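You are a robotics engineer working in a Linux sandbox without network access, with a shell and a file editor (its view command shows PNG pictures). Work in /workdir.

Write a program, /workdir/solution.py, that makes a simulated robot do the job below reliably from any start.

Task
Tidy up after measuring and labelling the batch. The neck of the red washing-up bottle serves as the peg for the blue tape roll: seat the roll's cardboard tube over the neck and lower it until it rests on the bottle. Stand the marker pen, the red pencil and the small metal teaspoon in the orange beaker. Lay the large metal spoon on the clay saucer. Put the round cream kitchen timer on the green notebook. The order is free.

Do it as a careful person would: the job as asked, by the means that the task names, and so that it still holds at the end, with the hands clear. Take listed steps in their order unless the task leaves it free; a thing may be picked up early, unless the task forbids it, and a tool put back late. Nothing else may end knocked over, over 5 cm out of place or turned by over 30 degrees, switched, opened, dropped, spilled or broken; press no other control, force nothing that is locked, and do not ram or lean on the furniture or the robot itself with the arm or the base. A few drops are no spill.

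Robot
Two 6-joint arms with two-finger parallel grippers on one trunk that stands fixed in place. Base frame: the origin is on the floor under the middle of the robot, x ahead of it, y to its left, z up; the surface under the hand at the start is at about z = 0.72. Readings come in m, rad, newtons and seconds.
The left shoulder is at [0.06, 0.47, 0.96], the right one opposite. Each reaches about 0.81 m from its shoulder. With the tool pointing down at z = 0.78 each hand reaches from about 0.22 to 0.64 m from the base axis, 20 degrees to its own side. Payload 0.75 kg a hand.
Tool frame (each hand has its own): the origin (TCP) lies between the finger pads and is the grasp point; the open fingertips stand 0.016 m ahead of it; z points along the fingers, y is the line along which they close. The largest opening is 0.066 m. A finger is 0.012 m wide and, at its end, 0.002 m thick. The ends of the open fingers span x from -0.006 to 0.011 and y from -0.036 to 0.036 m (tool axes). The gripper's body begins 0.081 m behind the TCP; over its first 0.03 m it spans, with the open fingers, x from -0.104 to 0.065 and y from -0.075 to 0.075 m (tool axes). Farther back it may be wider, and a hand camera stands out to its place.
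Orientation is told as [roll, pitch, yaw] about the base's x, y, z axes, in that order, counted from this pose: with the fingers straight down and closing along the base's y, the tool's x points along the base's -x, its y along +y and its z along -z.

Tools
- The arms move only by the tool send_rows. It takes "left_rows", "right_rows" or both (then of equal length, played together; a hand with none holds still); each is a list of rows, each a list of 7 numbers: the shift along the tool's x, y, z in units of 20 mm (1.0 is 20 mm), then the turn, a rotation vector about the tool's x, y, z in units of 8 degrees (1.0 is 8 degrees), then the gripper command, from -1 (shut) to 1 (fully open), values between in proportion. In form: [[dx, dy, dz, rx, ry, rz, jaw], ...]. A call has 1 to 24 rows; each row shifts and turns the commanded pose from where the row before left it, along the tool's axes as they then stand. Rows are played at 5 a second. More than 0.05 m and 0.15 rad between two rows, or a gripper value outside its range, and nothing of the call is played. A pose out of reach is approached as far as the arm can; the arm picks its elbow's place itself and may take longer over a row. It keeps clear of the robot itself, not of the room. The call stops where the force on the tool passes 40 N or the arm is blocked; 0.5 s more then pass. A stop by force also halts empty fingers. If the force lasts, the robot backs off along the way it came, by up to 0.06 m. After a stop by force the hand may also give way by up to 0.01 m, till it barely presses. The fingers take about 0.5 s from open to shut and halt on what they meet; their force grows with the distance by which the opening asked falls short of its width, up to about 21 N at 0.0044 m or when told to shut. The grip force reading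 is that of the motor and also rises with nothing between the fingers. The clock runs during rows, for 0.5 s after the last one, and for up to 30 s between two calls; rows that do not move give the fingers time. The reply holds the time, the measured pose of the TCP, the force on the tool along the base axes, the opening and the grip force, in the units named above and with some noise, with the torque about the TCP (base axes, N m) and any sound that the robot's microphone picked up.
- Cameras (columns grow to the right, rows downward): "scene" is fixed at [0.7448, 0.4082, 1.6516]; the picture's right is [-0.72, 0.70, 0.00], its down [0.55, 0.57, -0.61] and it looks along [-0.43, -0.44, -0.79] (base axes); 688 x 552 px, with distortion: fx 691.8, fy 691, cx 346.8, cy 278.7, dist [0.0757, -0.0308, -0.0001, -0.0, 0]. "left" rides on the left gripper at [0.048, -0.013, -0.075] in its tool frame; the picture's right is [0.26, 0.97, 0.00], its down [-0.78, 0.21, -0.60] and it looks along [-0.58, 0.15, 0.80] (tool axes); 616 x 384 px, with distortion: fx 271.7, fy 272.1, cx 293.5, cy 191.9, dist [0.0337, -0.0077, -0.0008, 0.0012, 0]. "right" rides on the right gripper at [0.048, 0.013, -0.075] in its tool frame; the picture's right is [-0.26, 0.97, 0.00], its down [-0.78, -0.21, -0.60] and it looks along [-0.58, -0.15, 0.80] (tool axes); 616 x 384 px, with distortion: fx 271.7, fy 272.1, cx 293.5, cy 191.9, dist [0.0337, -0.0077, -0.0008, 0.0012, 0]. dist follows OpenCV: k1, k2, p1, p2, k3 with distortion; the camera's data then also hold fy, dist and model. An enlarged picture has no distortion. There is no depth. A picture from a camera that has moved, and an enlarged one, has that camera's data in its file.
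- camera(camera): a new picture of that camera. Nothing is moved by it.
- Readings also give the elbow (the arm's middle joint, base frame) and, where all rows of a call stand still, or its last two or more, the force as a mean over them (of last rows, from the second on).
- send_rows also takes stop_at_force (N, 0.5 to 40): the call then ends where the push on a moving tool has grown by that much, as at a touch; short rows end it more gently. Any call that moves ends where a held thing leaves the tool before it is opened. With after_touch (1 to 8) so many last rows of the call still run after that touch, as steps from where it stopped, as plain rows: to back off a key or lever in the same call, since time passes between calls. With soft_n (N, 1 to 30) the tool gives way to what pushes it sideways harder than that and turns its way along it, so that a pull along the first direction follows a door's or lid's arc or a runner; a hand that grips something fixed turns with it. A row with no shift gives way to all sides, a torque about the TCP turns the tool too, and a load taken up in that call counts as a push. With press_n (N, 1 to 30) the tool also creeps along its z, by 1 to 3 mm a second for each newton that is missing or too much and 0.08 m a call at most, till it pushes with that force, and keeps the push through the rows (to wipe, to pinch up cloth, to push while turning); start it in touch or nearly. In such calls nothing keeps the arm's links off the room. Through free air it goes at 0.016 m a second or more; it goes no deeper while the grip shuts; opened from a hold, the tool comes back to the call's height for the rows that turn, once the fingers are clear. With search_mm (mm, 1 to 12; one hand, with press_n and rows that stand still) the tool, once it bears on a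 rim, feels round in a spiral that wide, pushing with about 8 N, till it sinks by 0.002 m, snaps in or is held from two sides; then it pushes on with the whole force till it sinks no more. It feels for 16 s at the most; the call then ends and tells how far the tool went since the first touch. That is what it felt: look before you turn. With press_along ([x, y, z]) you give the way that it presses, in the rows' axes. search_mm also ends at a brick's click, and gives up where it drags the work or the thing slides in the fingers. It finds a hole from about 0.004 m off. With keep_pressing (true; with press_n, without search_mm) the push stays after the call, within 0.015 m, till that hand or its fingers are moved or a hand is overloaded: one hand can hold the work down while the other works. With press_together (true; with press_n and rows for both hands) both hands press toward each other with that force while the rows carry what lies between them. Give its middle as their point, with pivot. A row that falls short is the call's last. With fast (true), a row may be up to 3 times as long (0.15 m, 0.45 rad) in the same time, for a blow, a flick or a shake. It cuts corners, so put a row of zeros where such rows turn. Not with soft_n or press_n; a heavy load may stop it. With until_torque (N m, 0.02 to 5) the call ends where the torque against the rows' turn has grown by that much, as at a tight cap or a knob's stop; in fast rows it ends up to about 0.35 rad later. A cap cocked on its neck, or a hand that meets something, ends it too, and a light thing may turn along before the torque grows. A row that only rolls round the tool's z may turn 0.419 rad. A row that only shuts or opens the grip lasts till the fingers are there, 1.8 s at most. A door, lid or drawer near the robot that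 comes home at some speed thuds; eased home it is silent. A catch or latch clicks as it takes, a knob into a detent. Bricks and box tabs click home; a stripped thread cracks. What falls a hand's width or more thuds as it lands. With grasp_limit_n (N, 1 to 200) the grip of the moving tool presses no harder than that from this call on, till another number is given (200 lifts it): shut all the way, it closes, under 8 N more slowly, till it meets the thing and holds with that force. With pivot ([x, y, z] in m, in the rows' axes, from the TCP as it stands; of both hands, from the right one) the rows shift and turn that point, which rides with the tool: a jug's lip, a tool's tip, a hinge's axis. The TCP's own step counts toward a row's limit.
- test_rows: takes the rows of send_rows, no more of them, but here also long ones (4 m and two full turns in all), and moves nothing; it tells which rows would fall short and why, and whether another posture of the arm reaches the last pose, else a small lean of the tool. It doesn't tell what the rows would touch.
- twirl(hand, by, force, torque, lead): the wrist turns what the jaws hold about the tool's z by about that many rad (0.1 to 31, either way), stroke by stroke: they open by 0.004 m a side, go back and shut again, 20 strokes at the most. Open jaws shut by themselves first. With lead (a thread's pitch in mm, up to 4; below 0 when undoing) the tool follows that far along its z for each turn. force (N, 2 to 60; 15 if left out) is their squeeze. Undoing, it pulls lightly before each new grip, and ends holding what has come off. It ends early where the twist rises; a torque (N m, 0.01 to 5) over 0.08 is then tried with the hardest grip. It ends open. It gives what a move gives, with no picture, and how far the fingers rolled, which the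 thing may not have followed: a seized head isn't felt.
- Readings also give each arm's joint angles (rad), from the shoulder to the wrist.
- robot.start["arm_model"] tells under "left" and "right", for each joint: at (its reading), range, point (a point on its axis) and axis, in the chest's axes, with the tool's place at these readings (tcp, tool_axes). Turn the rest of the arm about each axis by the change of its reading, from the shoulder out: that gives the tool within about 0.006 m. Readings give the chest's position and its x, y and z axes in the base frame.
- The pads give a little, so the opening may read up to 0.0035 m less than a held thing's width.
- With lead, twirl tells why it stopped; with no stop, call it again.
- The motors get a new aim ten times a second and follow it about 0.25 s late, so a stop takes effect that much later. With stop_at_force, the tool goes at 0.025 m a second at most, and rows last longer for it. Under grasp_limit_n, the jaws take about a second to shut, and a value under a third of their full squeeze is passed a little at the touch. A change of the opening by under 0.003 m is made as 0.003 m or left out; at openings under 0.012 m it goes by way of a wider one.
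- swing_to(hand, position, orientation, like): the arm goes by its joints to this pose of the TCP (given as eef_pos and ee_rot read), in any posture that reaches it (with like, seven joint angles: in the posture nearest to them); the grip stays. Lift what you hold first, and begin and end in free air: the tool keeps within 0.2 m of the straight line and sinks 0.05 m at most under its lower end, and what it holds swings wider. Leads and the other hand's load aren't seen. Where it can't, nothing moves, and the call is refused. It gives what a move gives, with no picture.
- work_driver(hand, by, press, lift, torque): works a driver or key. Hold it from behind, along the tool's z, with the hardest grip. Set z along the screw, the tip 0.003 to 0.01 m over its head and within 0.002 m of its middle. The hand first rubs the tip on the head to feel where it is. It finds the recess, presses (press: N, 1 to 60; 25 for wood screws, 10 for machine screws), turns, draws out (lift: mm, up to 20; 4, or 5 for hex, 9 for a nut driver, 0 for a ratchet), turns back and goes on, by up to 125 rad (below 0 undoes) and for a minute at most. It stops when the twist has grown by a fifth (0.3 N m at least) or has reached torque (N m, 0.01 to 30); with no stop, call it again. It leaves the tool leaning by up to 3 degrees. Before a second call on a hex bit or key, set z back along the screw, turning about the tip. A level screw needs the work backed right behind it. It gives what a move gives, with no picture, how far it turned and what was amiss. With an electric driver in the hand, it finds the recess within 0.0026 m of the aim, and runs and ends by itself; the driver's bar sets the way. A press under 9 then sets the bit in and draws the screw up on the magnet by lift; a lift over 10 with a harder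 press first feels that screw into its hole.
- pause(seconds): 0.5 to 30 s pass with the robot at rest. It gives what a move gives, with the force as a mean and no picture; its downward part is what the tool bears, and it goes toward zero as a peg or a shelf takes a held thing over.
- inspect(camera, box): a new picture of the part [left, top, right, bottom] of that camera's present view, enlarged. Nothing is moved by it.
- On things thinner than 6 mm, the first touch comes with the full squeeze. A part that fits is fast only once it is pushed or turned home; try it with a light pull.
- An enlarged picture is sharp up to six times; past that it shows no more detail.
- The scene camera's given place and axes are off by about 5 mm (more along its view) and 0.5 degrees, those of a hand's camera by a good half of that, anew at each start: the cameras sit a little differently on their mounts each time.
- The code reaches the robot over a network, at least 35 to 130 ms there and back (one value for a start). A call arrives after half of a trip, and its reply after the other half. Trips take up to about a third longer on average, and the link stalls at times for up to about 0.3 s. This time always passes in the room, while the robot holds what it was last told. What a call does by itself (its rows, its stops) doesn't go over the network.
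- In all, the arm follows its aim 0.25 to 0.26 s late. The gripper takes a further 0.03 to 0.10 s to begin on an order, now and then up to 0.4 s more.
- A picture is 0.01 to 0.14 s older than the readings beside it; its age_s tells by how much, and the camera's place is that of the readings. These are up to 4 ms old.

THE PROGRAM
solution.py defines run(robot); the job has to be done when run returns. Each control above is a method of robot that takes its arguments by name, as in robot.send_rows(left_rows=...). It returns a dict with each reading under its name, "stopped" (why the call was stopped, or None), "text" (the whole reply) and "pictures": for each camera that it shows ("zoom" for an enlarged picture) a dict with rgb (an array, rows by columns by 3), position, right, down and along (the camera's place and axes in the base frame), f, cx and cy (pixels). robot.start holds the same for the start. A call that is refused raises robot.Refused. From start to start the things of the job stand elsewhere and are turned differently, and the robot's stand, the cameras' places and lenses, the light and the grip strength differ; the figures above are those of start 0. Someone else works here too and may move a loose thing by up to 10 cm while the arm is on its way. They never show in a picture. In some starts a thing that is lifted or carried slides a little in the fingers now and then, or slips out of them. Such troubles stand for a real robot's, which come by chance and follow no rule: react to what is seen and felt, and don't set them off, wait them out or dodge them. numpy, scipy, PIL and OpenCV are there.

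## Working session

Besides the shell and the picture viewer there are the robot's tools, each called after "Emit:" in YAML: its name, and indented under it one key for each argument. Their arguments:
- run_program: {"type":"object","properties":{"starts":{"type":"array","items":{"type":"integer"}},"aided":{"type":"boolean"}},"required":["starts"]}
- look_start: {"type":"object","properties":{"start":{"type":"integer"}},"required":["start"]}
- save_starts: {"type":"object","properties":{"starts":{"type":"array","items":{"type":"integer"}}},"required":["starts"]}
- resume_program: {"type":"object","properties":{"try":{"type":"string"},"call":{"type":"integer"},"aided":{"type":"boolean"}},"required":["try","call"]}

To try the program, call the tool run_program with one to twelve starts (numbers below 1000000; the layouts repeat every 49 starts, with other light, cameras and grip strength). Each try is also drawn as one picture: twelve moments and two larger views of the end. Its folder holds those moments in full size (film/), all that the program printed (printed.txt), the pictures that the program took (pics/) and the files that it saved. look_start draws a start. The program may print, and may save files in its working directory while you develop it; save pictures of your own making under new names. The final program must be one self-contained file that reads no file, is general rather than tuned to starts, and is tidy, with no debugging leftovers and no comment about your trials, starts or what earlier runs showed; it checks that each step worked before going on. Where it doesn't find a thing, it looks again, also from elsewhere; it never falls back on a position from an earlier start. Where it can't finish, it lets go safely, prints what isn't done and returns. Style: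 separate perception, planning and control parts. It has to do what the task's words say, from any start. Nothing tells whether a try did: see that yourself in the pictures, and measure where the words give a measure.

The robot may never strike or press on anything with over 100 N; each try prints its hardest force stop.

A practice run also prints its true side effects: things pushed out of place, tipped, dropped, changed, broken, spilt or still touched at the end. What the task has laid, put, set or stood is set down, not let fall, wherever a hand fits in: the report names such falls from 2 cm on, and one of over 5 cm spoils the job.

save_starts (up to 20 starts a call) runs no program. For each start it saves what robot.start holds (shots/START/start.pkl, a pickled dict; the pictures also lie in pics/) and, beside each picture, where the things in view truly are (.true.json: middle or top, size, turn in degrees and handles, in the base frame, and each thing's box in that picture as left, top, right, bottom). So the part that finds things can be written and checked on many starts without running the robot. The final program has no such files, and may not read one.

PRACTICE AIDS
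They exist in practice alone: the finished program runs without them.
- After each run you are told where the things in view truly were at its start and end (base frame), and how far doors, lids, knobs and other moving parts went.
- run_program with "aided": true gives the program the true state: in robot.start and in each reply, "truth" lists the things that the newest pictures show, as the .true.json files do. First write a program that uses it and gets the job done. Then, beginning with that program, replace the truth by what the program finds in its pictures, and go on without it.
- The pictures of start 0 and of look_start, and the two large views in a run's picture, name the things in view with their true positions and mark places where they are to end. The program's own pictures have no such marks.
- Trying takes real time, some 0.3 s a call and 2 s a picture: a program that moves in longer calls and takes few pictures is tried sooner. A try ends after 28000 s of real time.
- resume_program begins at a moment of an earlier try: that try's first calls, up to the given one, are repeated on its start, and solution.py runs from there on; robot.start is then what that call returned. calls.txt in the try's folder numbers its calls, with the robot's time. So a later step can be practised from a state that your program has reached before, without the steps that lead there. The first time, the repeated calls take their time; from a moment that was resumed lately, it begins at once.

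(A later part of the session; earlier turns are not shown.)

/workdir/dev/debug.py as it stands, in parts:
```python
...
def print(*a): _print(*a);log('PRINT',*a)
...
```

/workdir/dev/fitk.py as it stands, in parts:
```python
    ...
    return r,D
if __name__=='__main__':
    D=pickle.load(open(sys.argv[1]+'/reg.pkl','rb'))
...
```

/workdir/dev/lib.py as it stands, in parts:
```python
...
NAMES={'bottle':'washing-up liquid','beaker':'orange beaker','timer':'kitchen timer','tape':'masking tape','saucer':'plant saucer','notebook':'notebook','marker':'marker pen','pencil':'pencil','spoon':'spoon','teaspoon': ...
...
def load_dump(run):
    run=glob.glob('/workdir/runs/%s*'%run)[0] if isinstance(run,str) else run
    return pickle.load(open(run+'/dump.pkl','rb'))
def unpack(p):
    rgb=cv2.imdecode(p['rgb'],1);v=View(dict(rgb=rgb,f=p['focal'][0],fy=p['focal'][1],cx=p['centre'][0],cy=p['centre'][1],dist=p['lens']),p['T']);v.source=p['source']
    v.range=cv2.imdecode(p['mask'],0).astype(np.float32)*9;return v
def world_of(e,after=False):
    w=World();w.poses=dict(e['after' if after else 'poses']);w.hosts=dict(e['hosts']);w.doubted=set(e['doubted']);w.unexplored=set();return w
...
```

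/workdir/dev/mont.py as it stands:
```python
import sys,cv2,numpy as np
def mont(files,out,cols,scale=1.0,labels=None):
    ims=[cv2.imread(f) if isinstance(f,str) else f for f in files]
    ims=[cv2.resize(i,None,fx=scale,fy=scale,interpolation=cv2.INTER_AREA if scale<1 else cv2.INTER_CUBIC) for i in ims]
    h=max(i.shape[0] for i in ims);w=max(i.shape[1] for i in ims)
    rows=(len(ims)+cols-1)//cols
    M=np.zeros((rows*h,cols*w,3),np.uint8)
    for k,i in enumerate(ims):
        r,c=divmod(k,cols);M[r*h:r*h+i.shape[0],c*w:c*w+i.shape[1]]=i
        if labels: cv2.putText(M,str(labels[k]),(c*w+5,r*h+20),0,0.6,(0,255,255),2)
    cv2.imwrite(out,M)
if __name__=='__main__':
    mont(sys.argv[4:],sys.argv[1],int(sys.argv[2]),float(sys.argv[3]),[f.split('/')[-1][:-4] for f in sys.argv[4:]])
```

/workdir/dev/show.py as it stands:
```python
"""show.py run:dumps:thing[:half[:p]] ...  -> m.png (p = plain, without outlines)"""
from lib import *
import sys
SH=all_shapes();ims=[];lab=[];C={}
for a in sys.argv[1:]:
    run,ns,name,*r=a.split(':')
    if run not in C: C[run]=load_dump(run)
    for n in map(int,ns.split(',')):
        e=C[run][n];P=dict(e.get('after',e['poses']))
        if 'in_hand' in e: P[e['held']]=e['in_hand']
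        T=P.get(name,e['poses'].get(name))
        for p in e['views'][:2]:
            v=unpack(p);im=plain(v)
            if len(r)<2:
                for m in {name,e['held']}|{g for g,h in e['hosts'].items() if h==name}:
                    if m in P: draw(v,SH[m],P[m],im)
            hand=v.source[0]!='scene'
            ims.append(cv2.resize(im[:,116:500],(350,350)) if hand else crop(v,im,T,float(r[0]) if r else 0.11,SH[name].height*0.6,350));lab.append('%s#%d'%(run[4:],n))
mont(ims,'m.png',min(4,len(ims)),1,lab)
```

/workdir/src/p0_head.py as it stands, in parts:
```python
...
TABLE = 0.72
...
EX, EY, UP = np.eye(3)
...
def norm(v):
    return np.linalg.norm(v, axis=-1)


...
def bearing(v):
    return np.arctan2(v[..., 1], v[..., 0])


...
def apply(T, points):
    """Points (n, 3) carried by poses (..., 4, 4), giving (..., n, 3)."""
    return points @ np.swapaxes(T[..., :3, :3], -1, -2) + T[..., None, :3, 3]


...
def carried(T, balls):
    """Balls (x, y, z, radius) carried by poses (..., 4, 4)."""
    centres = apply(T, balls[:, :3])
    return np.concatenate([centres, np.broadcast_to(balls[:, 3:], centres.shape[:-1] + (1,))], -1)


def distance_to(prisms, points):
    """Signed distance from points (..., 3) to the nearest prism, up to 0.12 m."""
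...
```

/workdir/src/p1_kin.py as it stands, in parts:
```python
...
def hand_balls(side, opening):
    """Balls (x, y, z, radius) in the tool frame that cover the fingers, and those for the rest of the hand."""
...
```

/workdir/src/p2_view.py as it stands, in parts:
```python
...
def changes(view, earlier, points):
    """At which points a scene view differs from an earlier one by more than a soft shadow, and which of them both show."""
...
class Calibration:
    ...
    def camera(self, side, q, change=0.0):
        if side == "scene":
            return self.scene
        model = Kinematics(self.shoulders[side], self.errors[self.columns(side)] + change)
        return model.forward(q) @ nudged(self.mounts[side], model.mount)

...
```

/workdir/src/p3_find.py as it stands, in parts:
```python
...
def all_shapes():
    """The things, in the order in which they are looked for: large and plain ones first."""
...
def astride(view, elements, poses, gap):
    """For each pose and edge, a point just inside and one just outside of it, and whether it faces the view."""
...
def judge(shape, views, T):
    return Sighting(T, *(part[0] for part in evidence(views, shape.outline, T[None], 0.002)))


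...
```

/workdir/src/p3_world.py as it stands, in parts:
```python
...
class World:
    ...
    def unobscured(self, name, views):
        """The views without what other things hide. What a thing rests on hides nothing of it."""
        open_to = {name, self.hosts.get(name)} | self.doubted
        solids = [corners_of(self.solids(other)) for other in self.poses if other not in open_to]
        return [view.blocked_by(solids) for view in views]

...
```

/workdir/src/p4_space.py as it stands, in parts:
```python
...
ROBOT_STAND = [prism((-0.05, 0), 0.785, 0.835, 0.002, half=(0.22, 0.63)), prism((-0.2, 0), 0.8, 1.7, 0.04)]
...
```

View /workdir/dev/m.png

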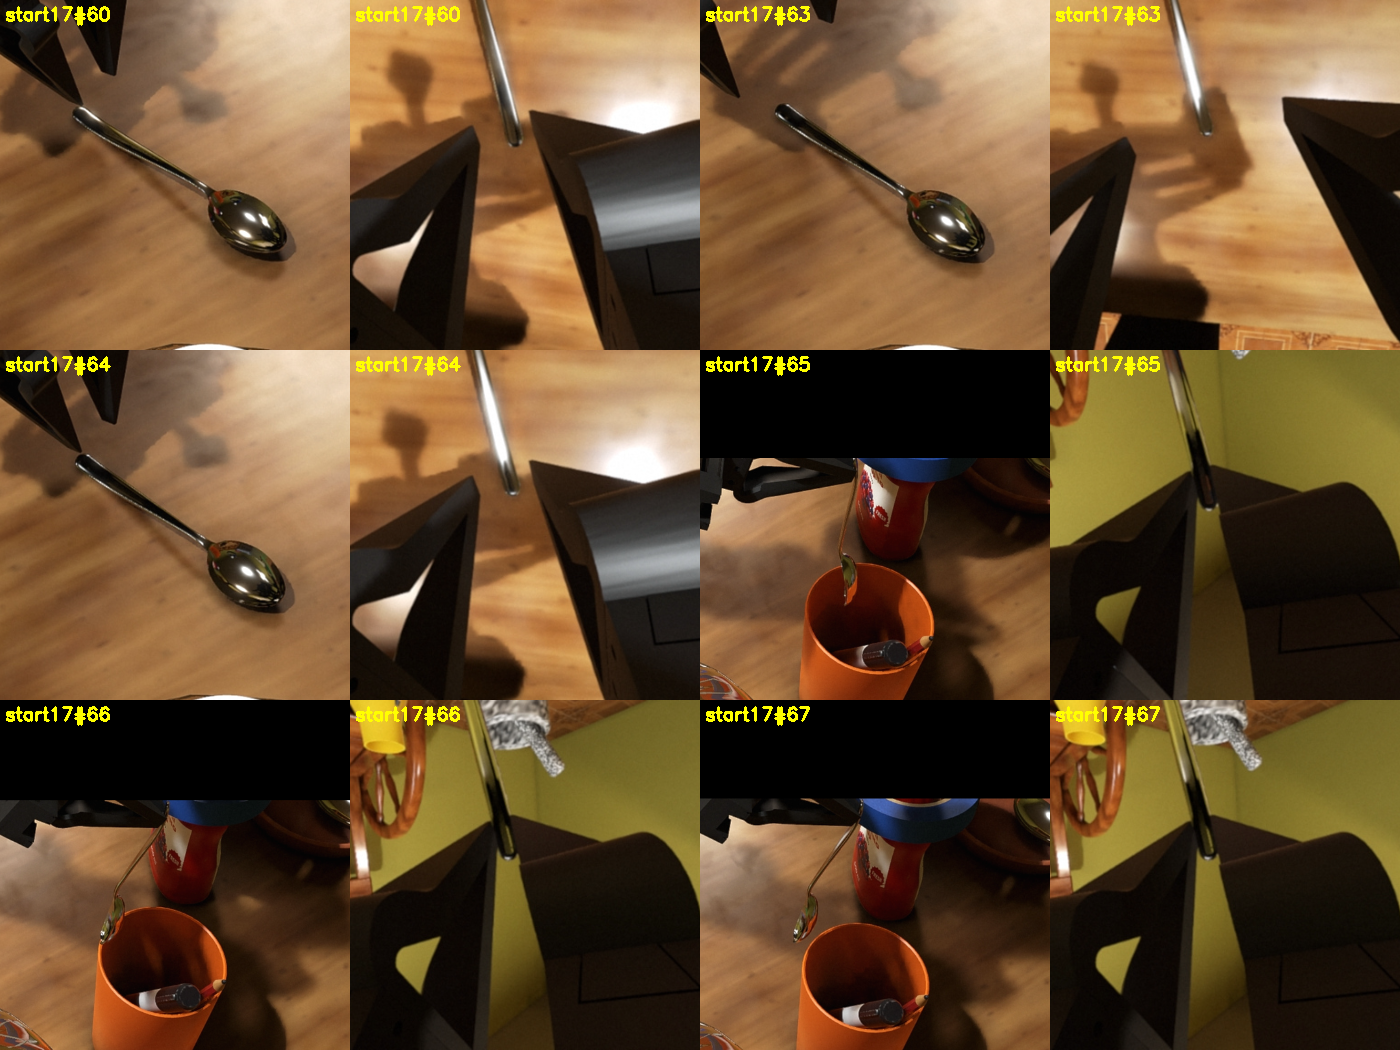

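```bash
cd /workdir/dev && python show.py 014_start12:22,23,26,27:spoon:0.12 014_start12:28,29:spoon:0.14
```

```text
(no output)
```

View /workdir/dev/m.png

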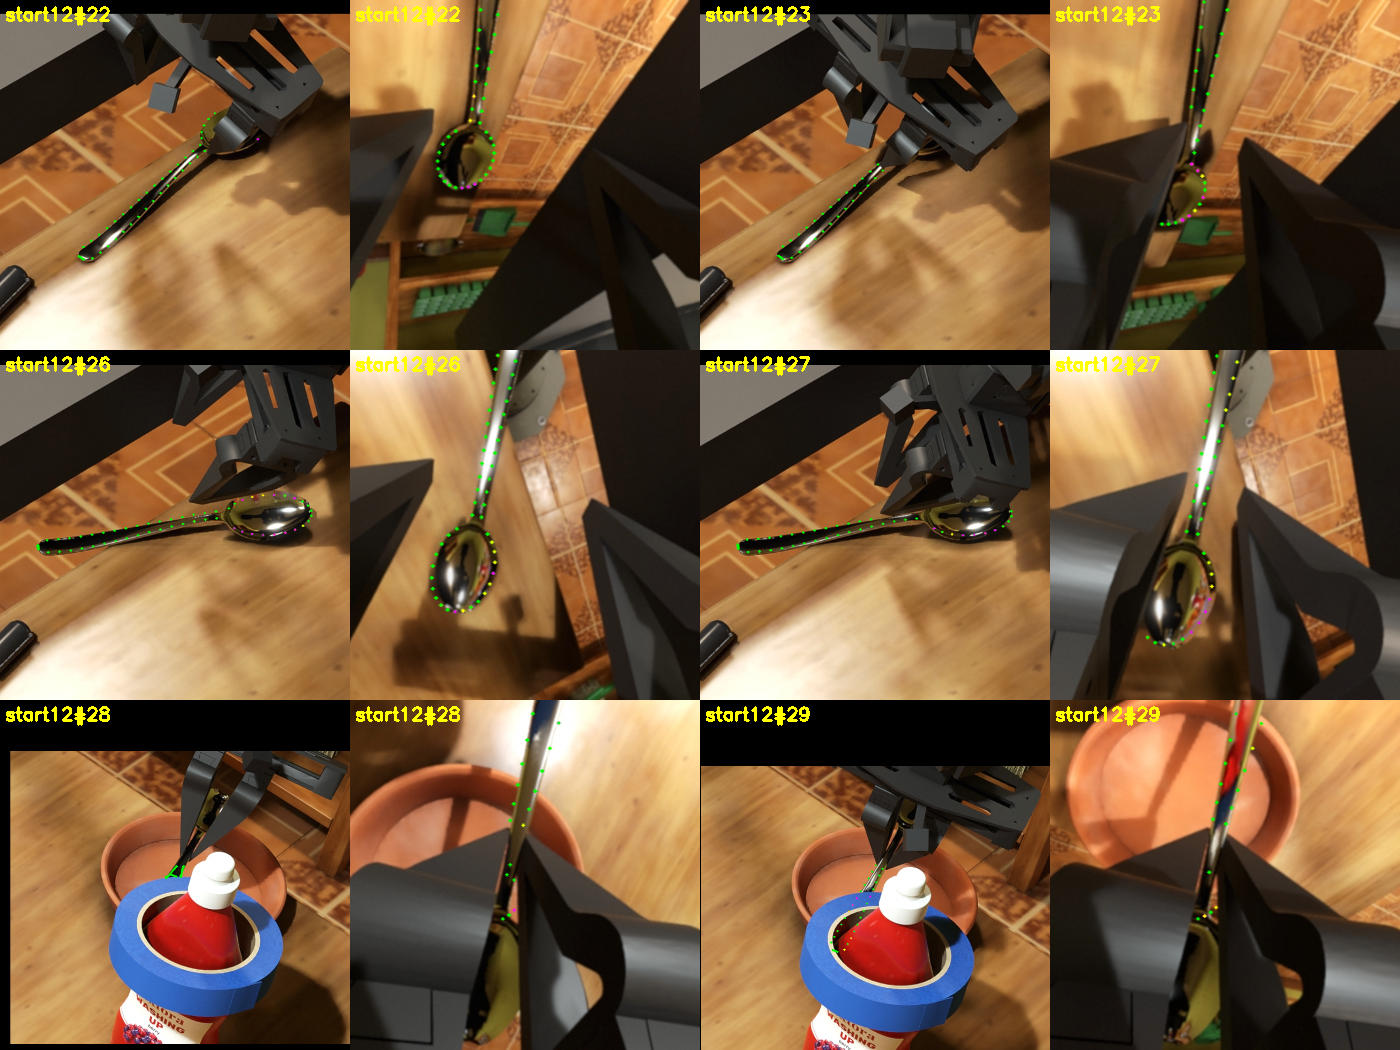

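```bash
cd /workdir/dev && cat > t33.py <<'E'
from lib import *
import sys
SH=all_shapes()
CEN={'timer':[0,0,0.017],'tape':[0,0,0.0125],'spoon':[0,0,0.0085],'teaspoon':[0,0,0.0065],'marker':[0,0,0.009],'pencil':[0,0,0.00375]}
HOST={'timer':'notebook','tape':'bottle','spoon':'saucer'}
for run in sys.argv[1:]:
    D=load_dump(run);last=None;h0=None
    for n,e in enumerate(D):
        if e['held'] is None: h0=None
        if 'in_hand' in e:
            name=e['held'];t=e['truth'].get(NAMES[name])
            if h0 is None: h0=e['hold']
            tool=min(e['tools'].values(),key=lambda T:norm(T[:3,3]-t['centre']))
            host=HOST.get(name,'beaker');off=(e['poses'][host][:3,3]-e['truth'][NAMES[host]]['centre'])*[1,1,0]
            T=tool@h0;c=apply(T,np.array([CEN[name]]))[0]
            d=np.array(t['centre'])+off-c
            print(run,n,name,'resid world',(d*1000).round(),'tool',(d@tool[:3,:3]*1000).round(),'tilt true',t['tilt'],'pred %.0f'%np.degrees(np.arccos(T[2,2])),'yaw',t['yaw'],'%.0f'%np.degrees(bearing(T[:3,0])))
E
python t33.py 014_start2 014_start17 014_start12; grep -E "PRINT|shut" ../runs/014_start2*/log.txt ../runs/013*/log.txt -h| cut -c1-130 | grep -v shut
```

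```text
014_start2 4 timer resid world [-0. -3.  1.] tool [ 0.  3. -1.] tilt true 0 pred 0 yaw -24.0 59
014_start2 9 tape resid world [ 1. -3. -2.] tool [-1. -2.  3.] tilt true 6 pred 2 yaw -173.0 -55
014_start2 10 tape resid world [ 1. -2. -2.] tool [-0. -1.  3.] tilt true 3 pred 1 yaw -173.0 -55
014_start2 15 spoon resid world [ 4. -0.  2.] tool [-4. -1.  1.] tilt true 9 pred 8 yaw -178.0 -178
014_start2 27 marker resid world [-1.  2. -1.] tool [-2. -2. -1.] tilt true 78 pred 77 yaw 175.0 171
014_start2 37 pencil resid world [-0. -2. -1.] tool [-1.  2.  0.] tilt true 79 pred 79 yaw -9.0 -7
014_start17 4 timer resid world [3. 2. 1.] tool [ 1. -3. -1.] tilt true 1 pred 1 yaw 160.0 45
014_start17 13 tape resid world [ 1. -1. -1.] tool [0. 1. 1.] tilt true 1 pred 1 yaw 146.0 -27
014_start17 18 spoon resid world [ 1.  2. -4.] tool [-1.  2.  4.] tilt true 13 pred 9 yaw 5.0 5
014_start17 31 teaspoon resid world [ 3. -1. -3.] tool [-2. -2.  3.] tilt true 5 pred 3 yaw 20.0 20
014_start17 32 teaspoon resid world [ 2. -1. -3.] tool [-2. -2.  3.] tilt true 3 pred 3 yaw 19.0 19
014_start17 44 marker resid world [ 1. -2.  0.] tool [-1. -1.  2.] tilt true 85 pred 83 yaw -16.0 -17
014_start17 53 pencil resid world [-1.  1.  0.] tool [ 0.  1. -1.] tilt true 87 pred 84 yaw -32.0 -31
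014_start17 54 pencil resid world [-2. -0. -0.] tool [ 1. -1. -1.] tilt true 85 pred 83 yaw -27.0 -28
014_start17 65 teaspoon resid world [-3. -3.  1.] tool [-1. -0. -5.] tilt true 99 pred 101 yaw 9.0 13
014_start17 66 teaspoon resid world [-3. -3.  2.] tool [ 0. -0. -5.] tilt true 83 pred 84 yaw -85.0 -74
014_start17 67 teaspoon resid world [-4. -3.  2.] tool [ 0.  1. -5.] tilt true 82 pred 84 yaw -88.0 -77
014_start12 4 timer resid world [ 1. -2.  1.] tool [ 0.  1. -1.] tilt true 0 pred 1 yaw 49.0 65
014_start12 5 timer resid world [ 1. -2. -0.] tool [ 1.  1. -1.] tilt true 7 pred 7 yaw 49.0 65
014_start12 6 timer resid world [ 1. -2.  2.] tool [ 1.  2. -2.] tilt true 39 pred 39 yaw 54.0 67
014_start12 7 timer resid world [ 1. -2.  1.] tool [ 1.  2. -2.] tilt true 19 pred 18 yaw 50.0 65
014_start12 8 timer resid world [ 1. -2.  2.] tool [-0.  2. -2.] tilt true 2 pred 3 yaw 49.0 65
014_start12 9 timer resid world [ 1. -3.  1.] tool [ 1.  3. -2.] tilt true 6 pred 6 yaw 49.0 65
014_start12 10 timer resid world [ 1. -2.  0.] tool [ 1.  2. -1.] tilt true 3 pred 2 yaw 51.0 68
014_start12 15 tape resid world [ 0.  1. -0.] tool [0. 1. 0.] tilt true 1 pred 1 yaw 85.0 -93
014_start12 28 spoon resid world [-0. -1.  0.] tool [0. 0. 0.] tilt true 19 pred 8 yaw 110.0 110
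014_start12 29 spoon resid world [-2. -1. -0.] tool [0. 2. 1.] tilt true 37 pred 32 yaw 104.0 104
014_start12 30 spoon resid world [-1. -2.  0.] tool [ 0.  2. -0.] tilt true 37 pred 32 yaw 127.0 128
014_start12 31 spoon resid world [ 1. -1. -1.] tool [ 2.  0. -0.] tilt true 34 pred 54 yaw 127.0 121
014_start12 32 spoon resid world [ 2.  4. -3.] tool [ 3.  2. -3.] tilt true 52 pred 100 yaw -80.0 73
014_start12 33 spoon resid world [5. 5. 4.] tool [ 3.  5. -6.] tilt true 89 pred 48 yaw -81.0 -87
014_start12 34 spoon resid world [-7. -1.  5.] tool [ 3.  5. -6.] tilt true 119 pred 70 yaw 31.0 -23
014_start12 39 teaspoon resid world [ 0. -1.  1.] tool [-0. -1. -1.] tilt true 103 pred 103 yaw 49.0 48
014_start12 44 marker resid world [-2. -1.  0.] tool [ 0.  0. -2.] tilt true 110 pred 111 yaw 42.0 44
014_start12 53 pencil resid world [-1. -1.  1.] tool [-1. -1. -1.] tilt true 105 pred 103 yaw -149.0 -150
 320 PRINT the right arm was stopped: stopped in row 20 (right hand): the held thing left the tool; the commanded pose is now the 
 474 PRINT no arm has a way to move the teaspoon
 541 PRINT no arm has a way to move the teaspoon
 654 PRINT there is no steady way to take the pencil
 792 PRINT no arm has a way to move the teaspoon
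 876 PRINT no arm has a way to move the teaspoon
 962 PRINT no arm has a way to move the teaspoon
 985 PRINT not done: the teaspoon is not on the beaker
 332 PRINT no arm has a way to move the spoon
 447 PRINT the right arm was stopped: stopped in row 5 (right hand): the held thing left the tool; the commanded pose is now the m
 589 PRINT no arm has a way to move the spoon
 680 PRINT no arm has a way to move the teaspoon
 817 PRINT the pencil is not where it was
 878 PRINT no arm has a way to move the spoon
 971 PRINT no arm has a way to move the teaspoon
1078 PRINT the pencil is not to be seen
1134 PRINT no arm has a way to move the spoon
1219 PRINT no arm has a way to move the teaspoon
1257 PRINT the pencil is not where it was
1312 PRINT no arm has a way to move the spoon
1391 PRINT no arm has a way to move the teaspoon
1496 PRINT the pencil is not to be seen
1508 PRINT not done: the spoon is not on the saucer
1508 PRINT not done: the teaspoon is not on the beaker
1508 PRINT not done: the pencil is not on the beaker
 665 PRINT the bottle is not to be seen
 698 PRINT the teaspoon is not where it was
 806 PRINT the bottle is not to be seen
 841 PRINT the teaspoon is not where it was
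 275 PRINT the left arm has no way to move the tape
 729 PRINT no arm has a way to move the teaspoon
 834 PRINT no arm has a way to move the teaspoon
 943 PRINT no arm has a way to move the teaspoon
1043 PRINT no arm has a way to move the teaspoon
1066 PRINT not done: the teaspoon is not on the beaker
```

```bash
cd /workdir/runs/014_start17* && ls; sed -n '243,258p' calls.txt | cut -c1-400; ls pics | wc -l; ls film
```

```text
calls.txt
dump.pkl
film
film.png
log.txt
pics
printed.txt
solution.py
243 414.1 s send_rows
244 414.9 s send_rows
245 415.7 s send_rows
246 415.8 s camera
247 416.4 s inspect
248 417.6 s send_rows
249 418.4 s send_rows
250 419.2 s send_rows
251 419.9 s send_rows
252 420.7 s send_rows
253 421.5 s send_rows
254 422.2 s send_rows
255 423.0 s send_rows
256 424.2 s send_rows
257 425.4 s send_rows
258 427.3 s send_rows
694
00_0s.png
01_43s.png
02_86s.png
03_139s.png
04_195s.png
05_283s.png
06_359s.png
07_507s.png
08_701s.png
09_870s.png
10_1021s.png
11_1150s.png
```

```bash
cd /workdir/dev && python show.py 014_start17:21,22,25,26,27,28,29,30:teaspoon:0.13; python - <<'E'
from lib import *
D=load_dump('014_start17')
for n in (21,22,25,26,27,28,29,30): print(n,D[n]['call'],D[n]['kind'],(D[n]['tools']['right'][:3,3]-UP*TABLE)*1000,D[n]['tools']['right'][:3,0],D[n]['tools']['right'][:3,2])
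E
```

```text
21 197 track [ 244.743 -103.261   78.188] [-0.994 -0.017  0.106] [-0.106  0.011 -0.994]
22 203 track [ 243.369 -100.648   44.57 ] [-0.994 -0.02   0.112] [-0.112  0.005 -0.994]
25 241 track [ 242.032 -106.434   70.161] [-0.995  0.01   0.104] [-0.104 -0.005 -0.995]
26 247 track [ 242.023 -101.179   43.545] [-0.994 -0.012  0.106] [-0.106  0.003 -0.994]
27 268 track [ 199.374 -474.431  390.956] [-0.962  0.022 -0.273] [ 0.273  0.127 -0.954]
28 272 track [244.493 -98.523 126.186] [-0.995 -0.031  0.093] [-0.094  0.053 -0.994]
29 275 track [245.654 -98.738  91.603] [-0.994 -0.016  0.104] [-0.104  0.027 -0.994]
30 281 track [ 244.587 -101.734   44.509] [-0.993 -0.013  0.12 ] [-0.12   0.01  -0.993]
```

View /workdir/dev/m.png

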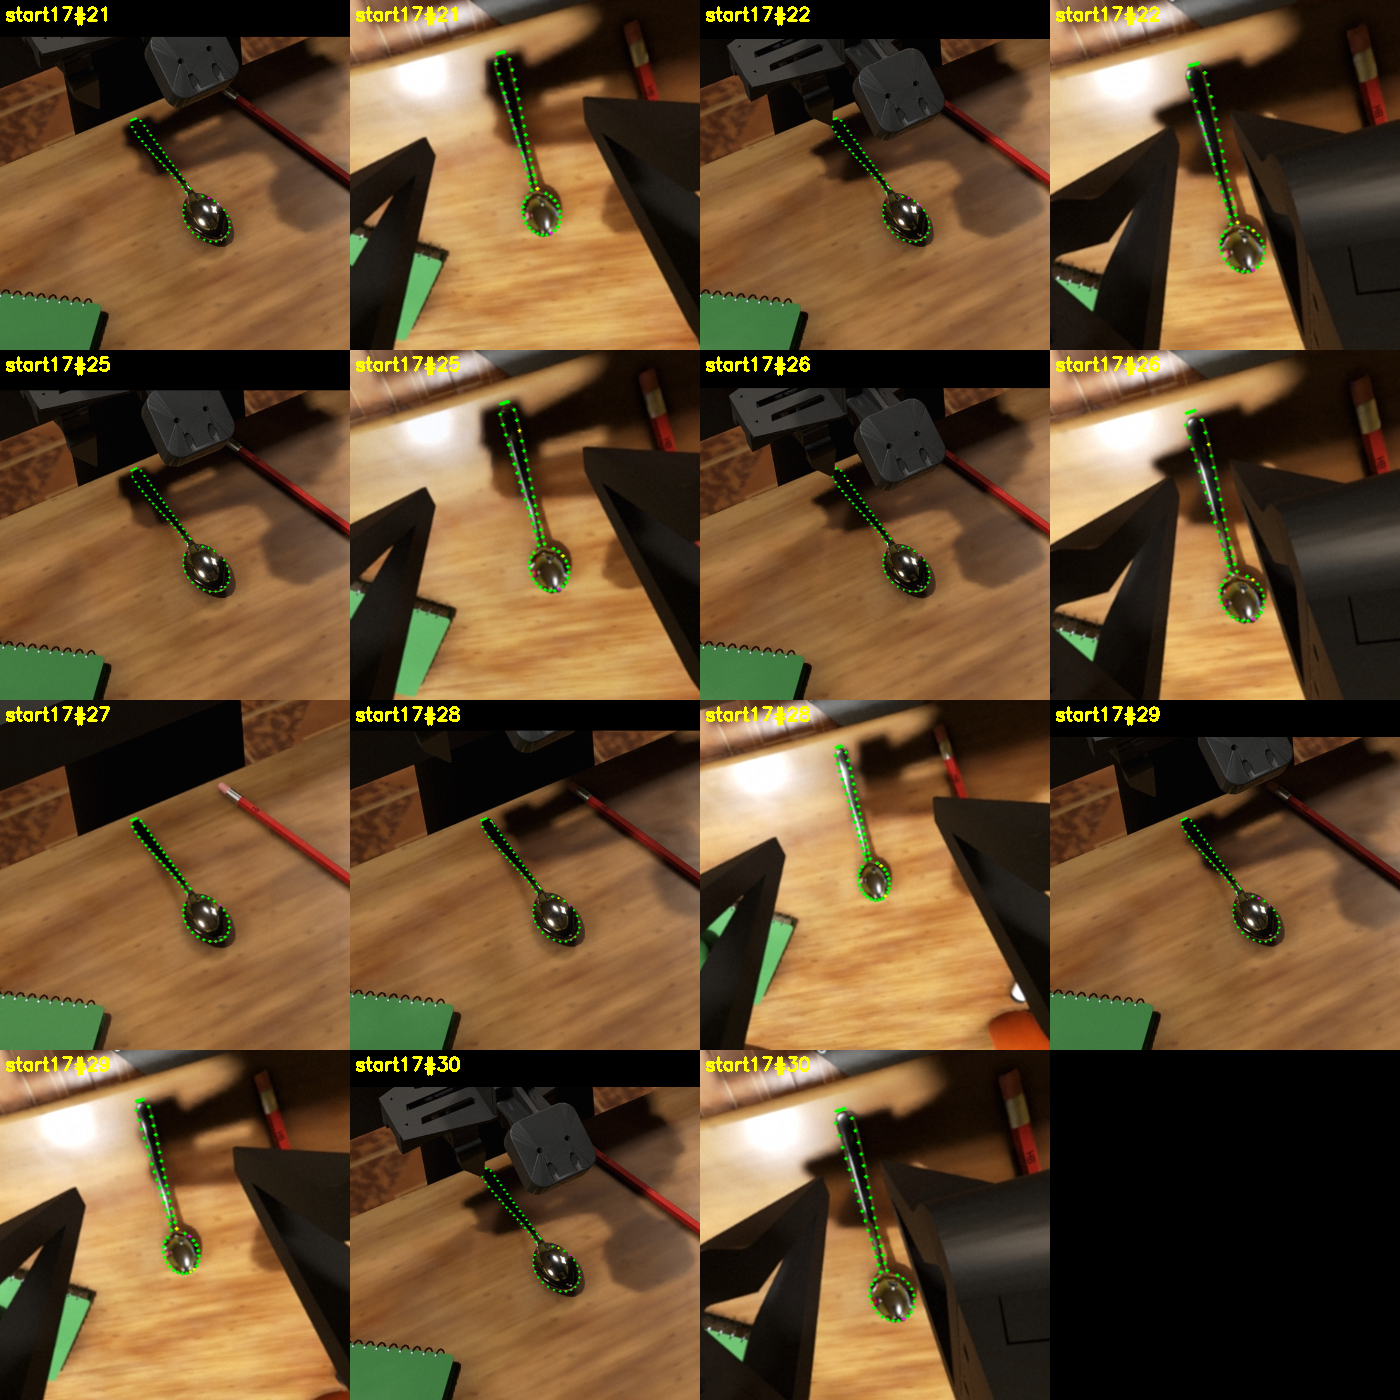

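```bash
cd /workdir/dev && python - <<'E'
from lib import *
D=load_dump('014_start17')
b=np.vstack(hand_balls('right',0.024))
for n,p in ((22,(246,-100,16)),(26,(243,-101,30)),(30,(245,-102,16))):
    T=D[n]['tools']['right'].copy();T[:3,3]=np.array(p)/1000+UP*TABLE
    c=carried(T,b);g=distance_to(ROBOT_STAND,c[:,:3])-c[:,3];print(n,g.min(),b[g.argmin()],c[g.argmin()])
E
grep -n "ROBOT_STAND =" ../src/*.py; cd ../runs/014_start17*/; ls pics | sed -n '1,4p'; ls pics | grep -E "^25[0-8]"; cat printed.txt | tail -30 | cut -c1-200
```

```text
22 0.01648840942978859 [ 0.051  0.013 -0.084  0.016] [ 0.204 -0.088  0.825  0.016]
26 0.01330169366300106 [ 0.051  0.013 -0.084  0.016] [ 0.201 -0.089  0.839  0.016]
30 0.01630941668152809 [ 0.051  0.013 -0.084  0.016] [ 0.204 -0.09   0.826  0.016]
../src/p4_space.py:7:ROBOT_STAND = [prism((-0.05, 0), 0.785, 0.835, 0.002, half=(0.22, 0.63)), prism((-0.2, 0), 0.8, 1.7, 0.04)]
000_left.json
000_left.png
000_right.json
000_right.png
252_zoom.json
252_zoom.png
253_zoom.json
253_zoom.png
254_zoom.json
254_zoom.png
255_zoom.json
255_zoom.png
256_zoom.json
256_zoom.png
257_zoom.json
257_zoom.png
258_zoom.json
258_zoom.png
the tape is not where it was
the right arm was stopped: stopped in row 6 (right hand): the held thing left the tool; the commanded pose is now the measured one
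the grasp has missed the teaspoon
the left arm was stopped: stopped in row 6 (left hand): the held thing left the tool; the commanded pose is now the measured one
the left arm was stopped: stopped in row 6 (left hand): the held thing left the tool; the commanded pose is now the measured one
the left arm was stopped: stopped in row 5 (left hand): the held thing left the tool; the commanded pose is now the measured one
the right arm was stopped: stopped in row 6 (right hand): the held thing left the tool; the commanded pose is now the measured one
the grasp has missed the teaspoon
not done: the teaspoon is not on the beaker
```

```bash
cd /workdir && cp solution.py /tmp/sol_prev.py && cat > solution.py <<'E'
import numpy as np
def run(robot):
    s=robot.start
    print(s['right_eef_pos'],s['right_ee_rot'])
    jaw=2*0.024/0.066-1
    r=robot.test_rows(right_rows=[[0,0,0.25,0,0,0,jaw]]*8);print('TEST',r['text'][:700])
    for k in range(7):
        r=robot.send_rows(right_rows=[[0,0,0.25,0,0,0,jaw]])
        print(k,r['right_eef_pos'],r['right_ee_rot'],r['right_contact_force'],r['stopped'],[k for k in r if not k.startswith(('left','right'))] if k==0 else '')
        if k in (0,5): print([l[:300] for l in r['text'].split('\n') if not l.startswith(('left','right','chest'))])
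    r=robot.send_rows(right_rows=[[0,0,-0.25,0,0,0,jaw]]*7);print(r['right_eef_pos'])
E
```

```text
(no output)
```

Emit:
resume_program:
  try: "014_start17"
  call: 245

```text
start 17: the program ran to its end; ended at 423 s after 9 calls; force stops 0; side effects: none; picture: runs/015_start17/film.png
truly, at the start (base frame, m): kitchen timer middle [0.443, -0.092, 0.737], turned 115.0 degrees; notebook middle [0.353, -0.319, 0.726], turned -38.0 degrees; spoon middle [0.261, 0.135, 0.729], turned -91.0 degrees; plant saucer middle [0.531, 0.34, 0.734], turned -10.0 degrees; marker pen middle [0.493, 0.068, 0.729], turned 167.0 degrees; orange beaker middle [0.638, 0.054, 0.778], turned -113.0 degrees; pencil middle [0.297, -0.005, 0.724], turned 16.0 degrees; teaspoon middle [0.283, -0.099, 0.727], turned 1.0 degrees; masking tape middle [0.358, 0.186, 0.732], turned 173.0 degrees; washing-up liquid middle [0.527, 0.184, 0.832], turned -27.0 degrees; dial middle [0.443, -0.092, 0.768], turned to 0.0 degrees (shut 0.0, open 355.0)
truly, at the end (base frame, m): kitchen timer middle [0.358, -0.318, 0.75], turned 161.0 degrees; notebook middle [0.353, -0.319, 0.726], turned -38.0 degrees; spoon middle [0.49, 0.336, 0.746], turned 5.0 degrees; plant saucer middle [0.531, 0.34, 0.734], turned -10.0 degrees; marker pen middle [0.493, 0.068, 0.729], turned 167.0 degrees; orange beaker middle [0.638, 0.054, 0.778], turned -113.0 degrees; pencil middle [0.297, -0.005, 0.724], turned 16.0 degrees; teaspoon middle [0.282, -0.1, 0.727], turned 1.0 degrees; masking tape middle [0.526, 0.184, 0.86], turned 145.0 degrees; washing-up liquid middle [0.527, 0.184, 0.832], turned -27.0 degrees; dial middle [0.358, -0.318, 0.781], turned to 0.6 degrees (shut 0.0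, open 355.0)
truly, parts that move: dial turns from 0 (shut) to 355 (open) degrees: 0 at the start, 0 to 0.6 on the way, 0.6 at the end
[0.2375, -0.0965, 0.7636] [-0.009, 0.056, 0.089]
TEST every row is in reach
0 [0.2381, -0.0951, 0.7636] [-0.002, 0.051, 0.091] [1.5, 5.9, -3.9] None ['stopped', 'text', 't', 'chest position', 'chest axes', 'pictures']
['t: 416.6']
1 [0.2401, -0.0926, 0.7636] [0.011, 0.04, 0.093] [3.0, 6.1, 0.6] None 
2 [0.2411, -0.0905, 0.7633] [0.021, 0.033, 0.093] [1.7, 3.6, 3.3] None 
3 [0.2414, -0.0904, 0.7603] [0.024, 0.03, 0.091] [2.4, 4.2, 5.5] None 
4 [0.2411, -0.0908, 0.755] [0.023, 0.031, 0.091] [1.7, 1.1, 4.3] None 
5 [0.2407, -0.0913, 0.7496] [0.021, 0.031, 0.091] [-0.1, -0.9, 4.9] None 
['t: 420.5']
6 [0.2406, -0.0914, 0.7457] [0.021, 0.031, 0.091] [1.3, -0.7, 5.1] None 
[0.2375, -0.0968, 0.7649]
```

```bash
cd /workdir && cat > solution.py <<'E'
import numpy as np
def run(robot):
    s=robot.start
    print(s['right_eef_pos'],s['right_ee_rot'],s['right_joint angles'])
    jaw=2*0.024/0.066-1
    for k in range(3):
        r=robot.send_rows(right_rows=[[0,0,0.25,0,0,0,jaw]])
        print(k,r['right_eef_pos'],r['right_ee_rot'],r['right_contact_force'],r['right_joint angles'],r['stopped'],[l[:300] for l in r['text'].split('\n') if not l.startswith(('left','right','chest'))])
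    r=robot.send_rows(right_rows=[[0,0,-0.25,0,0,0,jaw]]*3);print(r['right_eef_pos'])
E
```

```text
(no output)
```

Emit:
resume_program:
  try: "014_start17"
  call: 255

```text
start 17: the program ran to its end; ended at 426 s after 4 calls; force stops 0; side effects: none; picture: runs/016_start17/film.png
truly, at the start (base frame, m): kitchen timer middle [0.443, -0.092, 0.737], turned 115.0 degrees; notebook middle [0.353, -0.319, 0.726], turned -38.0 degrees; spoon middle [0.261, 0.135, 0.729], turned -91.0 degrees; plant saucer middle [0.531, 0.34, 0.734], turned -10.0 degrees; marker pen middle [0.493, 0.068, 0.729], turned 167.0 degrees; orange beaker middle [0.638, 0.054, 0.778], turned -113.0 degrees; pencil middle [0.297, -0.005, 0.724], turned 16.0 degrees; teaspoon middle [0.283, -0.099, 0.727], turned 1.0 degrees; masking tape middle [0.358, 0.186, 0.732], turned 173.0 degrees; washing-up liquid middle [0.527, 0.184, 0.832], turned -27.0 degrees; dial middle [0.443, -0.092, 0.768], turned to 0.0 degrees (shut 0.0, open 355.0)
truly, at the end (base frame, m): kitchen timer middle [0.358, -0.318, 0.75], turned 161.0 degrees; notebook middle [0.353, -0.319, 0.726], turned -38.0 degrees; spoon middle [0.49, 0.336, 0.746], turned 5.0 degrees; plant saucer middle [0.531, 0.34, 0.734], turned -10.0 degrees; marker pen middle [0.493, 0.068, 0.729], turned 167.0 degrees; orange beaker middle [0.638, 0.054, 0.778], turned -113.0 degrees; pencil middle [0.297, -0.005, 0.724], turned 16.0 degrees; teaspoon middle [0.282, -0.1, 0.727], turned 1.0 degrees; masking tape middle [0.526, 0.184, 0.86], turned 145.0 degrees; washing-up liquid middle [0.527, 0.184, 0.832], turned -27.0 degrees; dial middle [0.358, -0.318, 0.781], turned to 0.6 degrees (shut 0.0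, open 355.0)
truly, parts that move: dial turns from 0 (shut) to 355 (open) degrees: 0 at the start, 0 to 0.6 on the way, 0.6 at the end
[0.2378, -0.0959, 0.7502] [0.003, 0.046, 0.098] [1.108, 0.6, 0.0, 1.813, 0.061, 0.75, 0.965]
0 [0.2377, -0.096, 0.7501] [0.003, 0.046, 0.098] [0.6, 1.2, 4.2] [1.108, 0.602, 0.0, 1.813, 0.061, 0.75, 0.965] None ['t: 423.8']
1 [0.2377, -0.0961, 0.7499] [0.003, 0.046, 0.098] [0.8, 0.2, 3.5] [1.108, 0.602, 0.0, 1.813, 0.059, 0.749, 0.965] None ['t: 424.5']
2 [0.2375, -0.0962, 0.7498] [0.001, 0.046, 0.098] [1.0, 0.6, 4.8] [1.108, 0.602, 0.0, 1.813, 0.059, 0.749, 0.965] None ['t: 425.3']
[0.2349, -0.1011, 0.7509]
```

```bash
cd /workdir && cat > solution.py <<'E'
import numpy as np,cv2
def run(robot):
    s=robot.start
    print(s['left_eef_pos'],s['left_ee_rot'],s['left_gripper_width'])
    ims=[]
    def snap(): ims.append(robot.camera(camera='left')['pictures']['left']['rgb'][:,116:500,::-1])
    snap()
    for o in (0.016,0.011,0.0):
        r=robot.send_rows(left_rows=[[0,0,0,0,0,0,2*o/0.066-1]]*2)
        print(o,r['left_eef_pos'],r['left_contact_force'],r['left_gripper_width'],r['left_gripper_force'],r['stopped']);snap()
    cv2.imwrite('steps.png',np.hstack(ims))
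E
```

```text
(no output)
```

Emit:
resume_program:
  try: "014_start12"
  call: 228

```text
start 12: the program ran to its end; ended at 342 s after 7 calls; force stops 0; side effects: tablespoon is still touched; picture: runs/017_start12/film.png
truly, at the start (base frame, m): kitchen timer middle [0.488, -0.21, 0.737], turned -16.0 degrees; notebook middle [0.295, -0.28, 0.726], turned -135.0 degrees; spoon middle [0.239, 0.223, 0.729], turned 97.0 degrees; plant saucer middle [0.466, 0.349, 0.734], turned -89.0 degrees; marker pen middle [0.246, 0.02, 0.729], turned 103.0 degrees; orange beaker middle [0.62, 0.065, 0.778], turned -80.0 degrees; pencil middle [0.37, 0.075, 0.724], turned -153.0 degrees; teaspoon middle [0.473, -0.086, 0.727], turned -25.0 degrees; masking tape middle [0.391, 0.193, 0.732], turned 177.0 degrees; washing-up liquid middle [0.56, 0.197, 0.832], turned 0.0 degrees; dial middle [0.488, -0.21, 0.768], turned to 0.0 degrees (shut 0.0, open 355.0)
truly, at the end (base frame, m): kitchen timer middle [0.324, -0.285, 0.75], turned 52.0 degrees; notebook middle [0.295, -0.28, 0.726], turned -135.0 degrees; spoon middle [0.234, 0.221, 0.73], turned 93.0 degrees; plant saucer middle [0.466, 0.349, 0.734], turned -89.0 degrees; marker pen middle [0.246, 0.02, 0.729], turned 103.0 degrees; orange beaker middle [0.62, 0.065, 0.778], turned -80.0 degrees; pencil middle [0.37, 0.075, 0.724], turned -153.0 degrees; teaspoon middle [0.473, -0.086, 0.727], turned -25.0 degrees; masking tape middle [0.559, 0.199, 0.86], turned 81.0 degrees; washing-up liquid middle [0.56, 0.197, 0.832], turned 0.0 degrees; dial middle [0.324, -0.285, 0.781], turned to 0.0 degrees (shut 0.0, open 355.0)
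truly, parts that move: dial turns from 0 (shut) to 355 (open) degrees: 0 at the start, 0 to 0 on the way, 0 at the end
[0.233, 0.2249, 0.7364] [0.253, -0.131, 1.576] 0.0237
0.016 [0.2339, 0.2246, 0.7351] [-9.8, 12.0, 9.5] 0.0153 0.0 None
0.011 [0.2347, 0.2241, 0.7342] [-6.0, 6.4, 6.8] 0.0111 0.1 None
0.0 [0.235, 0.2234, 0.7342] [-2.2, 1.7, 5.3] 0.0042 32.8 None
```

```bash
cd /workdir/runs/017_start12 && ls; cp steps.png /workdir/dev/m.png
```

```text
calls.txt
film
film.png
pics
printed.txt
solution.py
steps.png
```

View /workdir/runs/017_start12/steps.png

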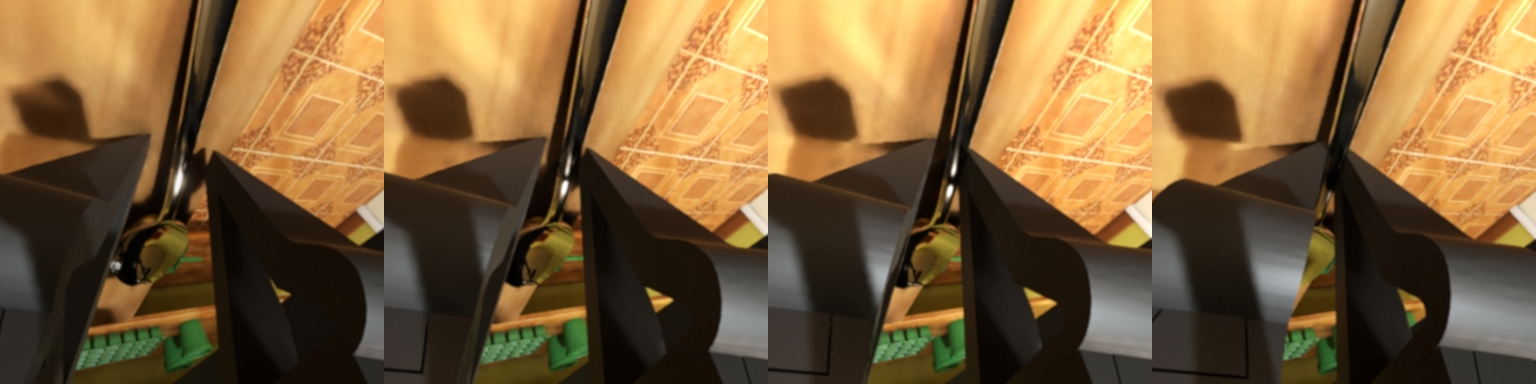

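```bash
cd /workdir && cp /tmp/sol_prev.py solution.py && cd dev && cat > t34.py <<'E'
from lib import *
import sys,time
def cases(runs):
    for run in runs:
        D=load_dump(run);h0=None;table=None
        for n,e in enumerate(D):
            if e['held'] is None: h0=None
            if len(e['views'])==1: table=e['views'][0]
            if 'in_hand' in e:
                if h0 is not None: continue
                h0=e['hold'];name=e['held'];t=e['truth'].get(NAMES[name])
                tool=min(e['tools'].values(),key=lambda T:norm(T[:3,3]-t['centre']))
                w=world_of(e);w.poses[name]=tool@h0
                yield run,n,name,w,[unpack(p) for p in e['views']],unpack(table),tool,h0
if __name__=='__main__':
  for run,n,name,w,views,table,tool,hold in cases(['014_start2','014_start17','014_start12']):
    sh=w.shapes[name];vs=w.unobscured(name,views)
    js=[judge(sh,[v],tool@hold) for v in vs]
    pts,shows=astride(vs[0],sh.outline,(tool@hold)[None],0.001);d,s=changes(vs[0],table,pts.mean(0)[shows])
    print(run,n,name,' '.join('%.2f/%.2f'%(j.evidence/max(j.shown,1e-3)+0.3,j.shown) for j in js),'changed %.2f of %.2f'%(d[s].mean() if s.any() else -1,s.mean()))
E
python t34.py
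```

```text
014_start2 4 timer 0.65/0.11 0.07/0.64 changed 0.38 of 0.23
014_start2 9 tape 0.75/0.52 0.38/0.34 changed 0.98 of 0.76
014_start2 15 spoon 0.86/0.30 0.82/0.04 changed 0.94 of 0.29
014_start2 27 marker -0.43/0.21 0.24/0.13 changed 0.89 of 0.34
014_start2 37 pencil 0.65/0.26 0.90/0.16 changed 1.00 of 0.38
014_start17 4 timer 1.00/0.18 -0.09/0.64 changed 1.00 of 0.29
014_start17 13 tape 0.97/0.24 0.89/0.17 changed 0.96 of 0.37
014_start17 18 spoon 0.70/0.29 0.54/0.37 changed 0.85 of 0.28
014_start17 31 teaspoon 0.73/0.76 0.66/0.42 changed 1.00 of 0.69
014_start17 44 marker 0.71/0.29 0.86/0.19 changed 0.72 of 0.46
014_start17 53 pencil -0.15/0.34 0.91/0.16 changed 0.79 of 0.38
014_start17 65 teaspoon 0.47/0.45 0.86/0.36 changed 0.70 of 0.72
014_start12 4 timer 0.30/0.00 0.13/0.68 changed -1.00 of 0.00
014_start12 15 tape 0.97/0.41 0.87/0.26 changed 0.98 of 0.60
014_start12 28 spoon 0.94/0.04 0.81/0.31 changed 1.00 of 0.03
014_start12 39 teaspoon 0.53/0.43 0.89/0.40 changed 0.87 of 0.67
014_start12 44 marker 0.74/0.29 0.94/0.21 changed 0.84 of 0.45
014_start12 53 pencil 0.73/0.34 0.98/0.20 changed 0.48 of 0.42
```

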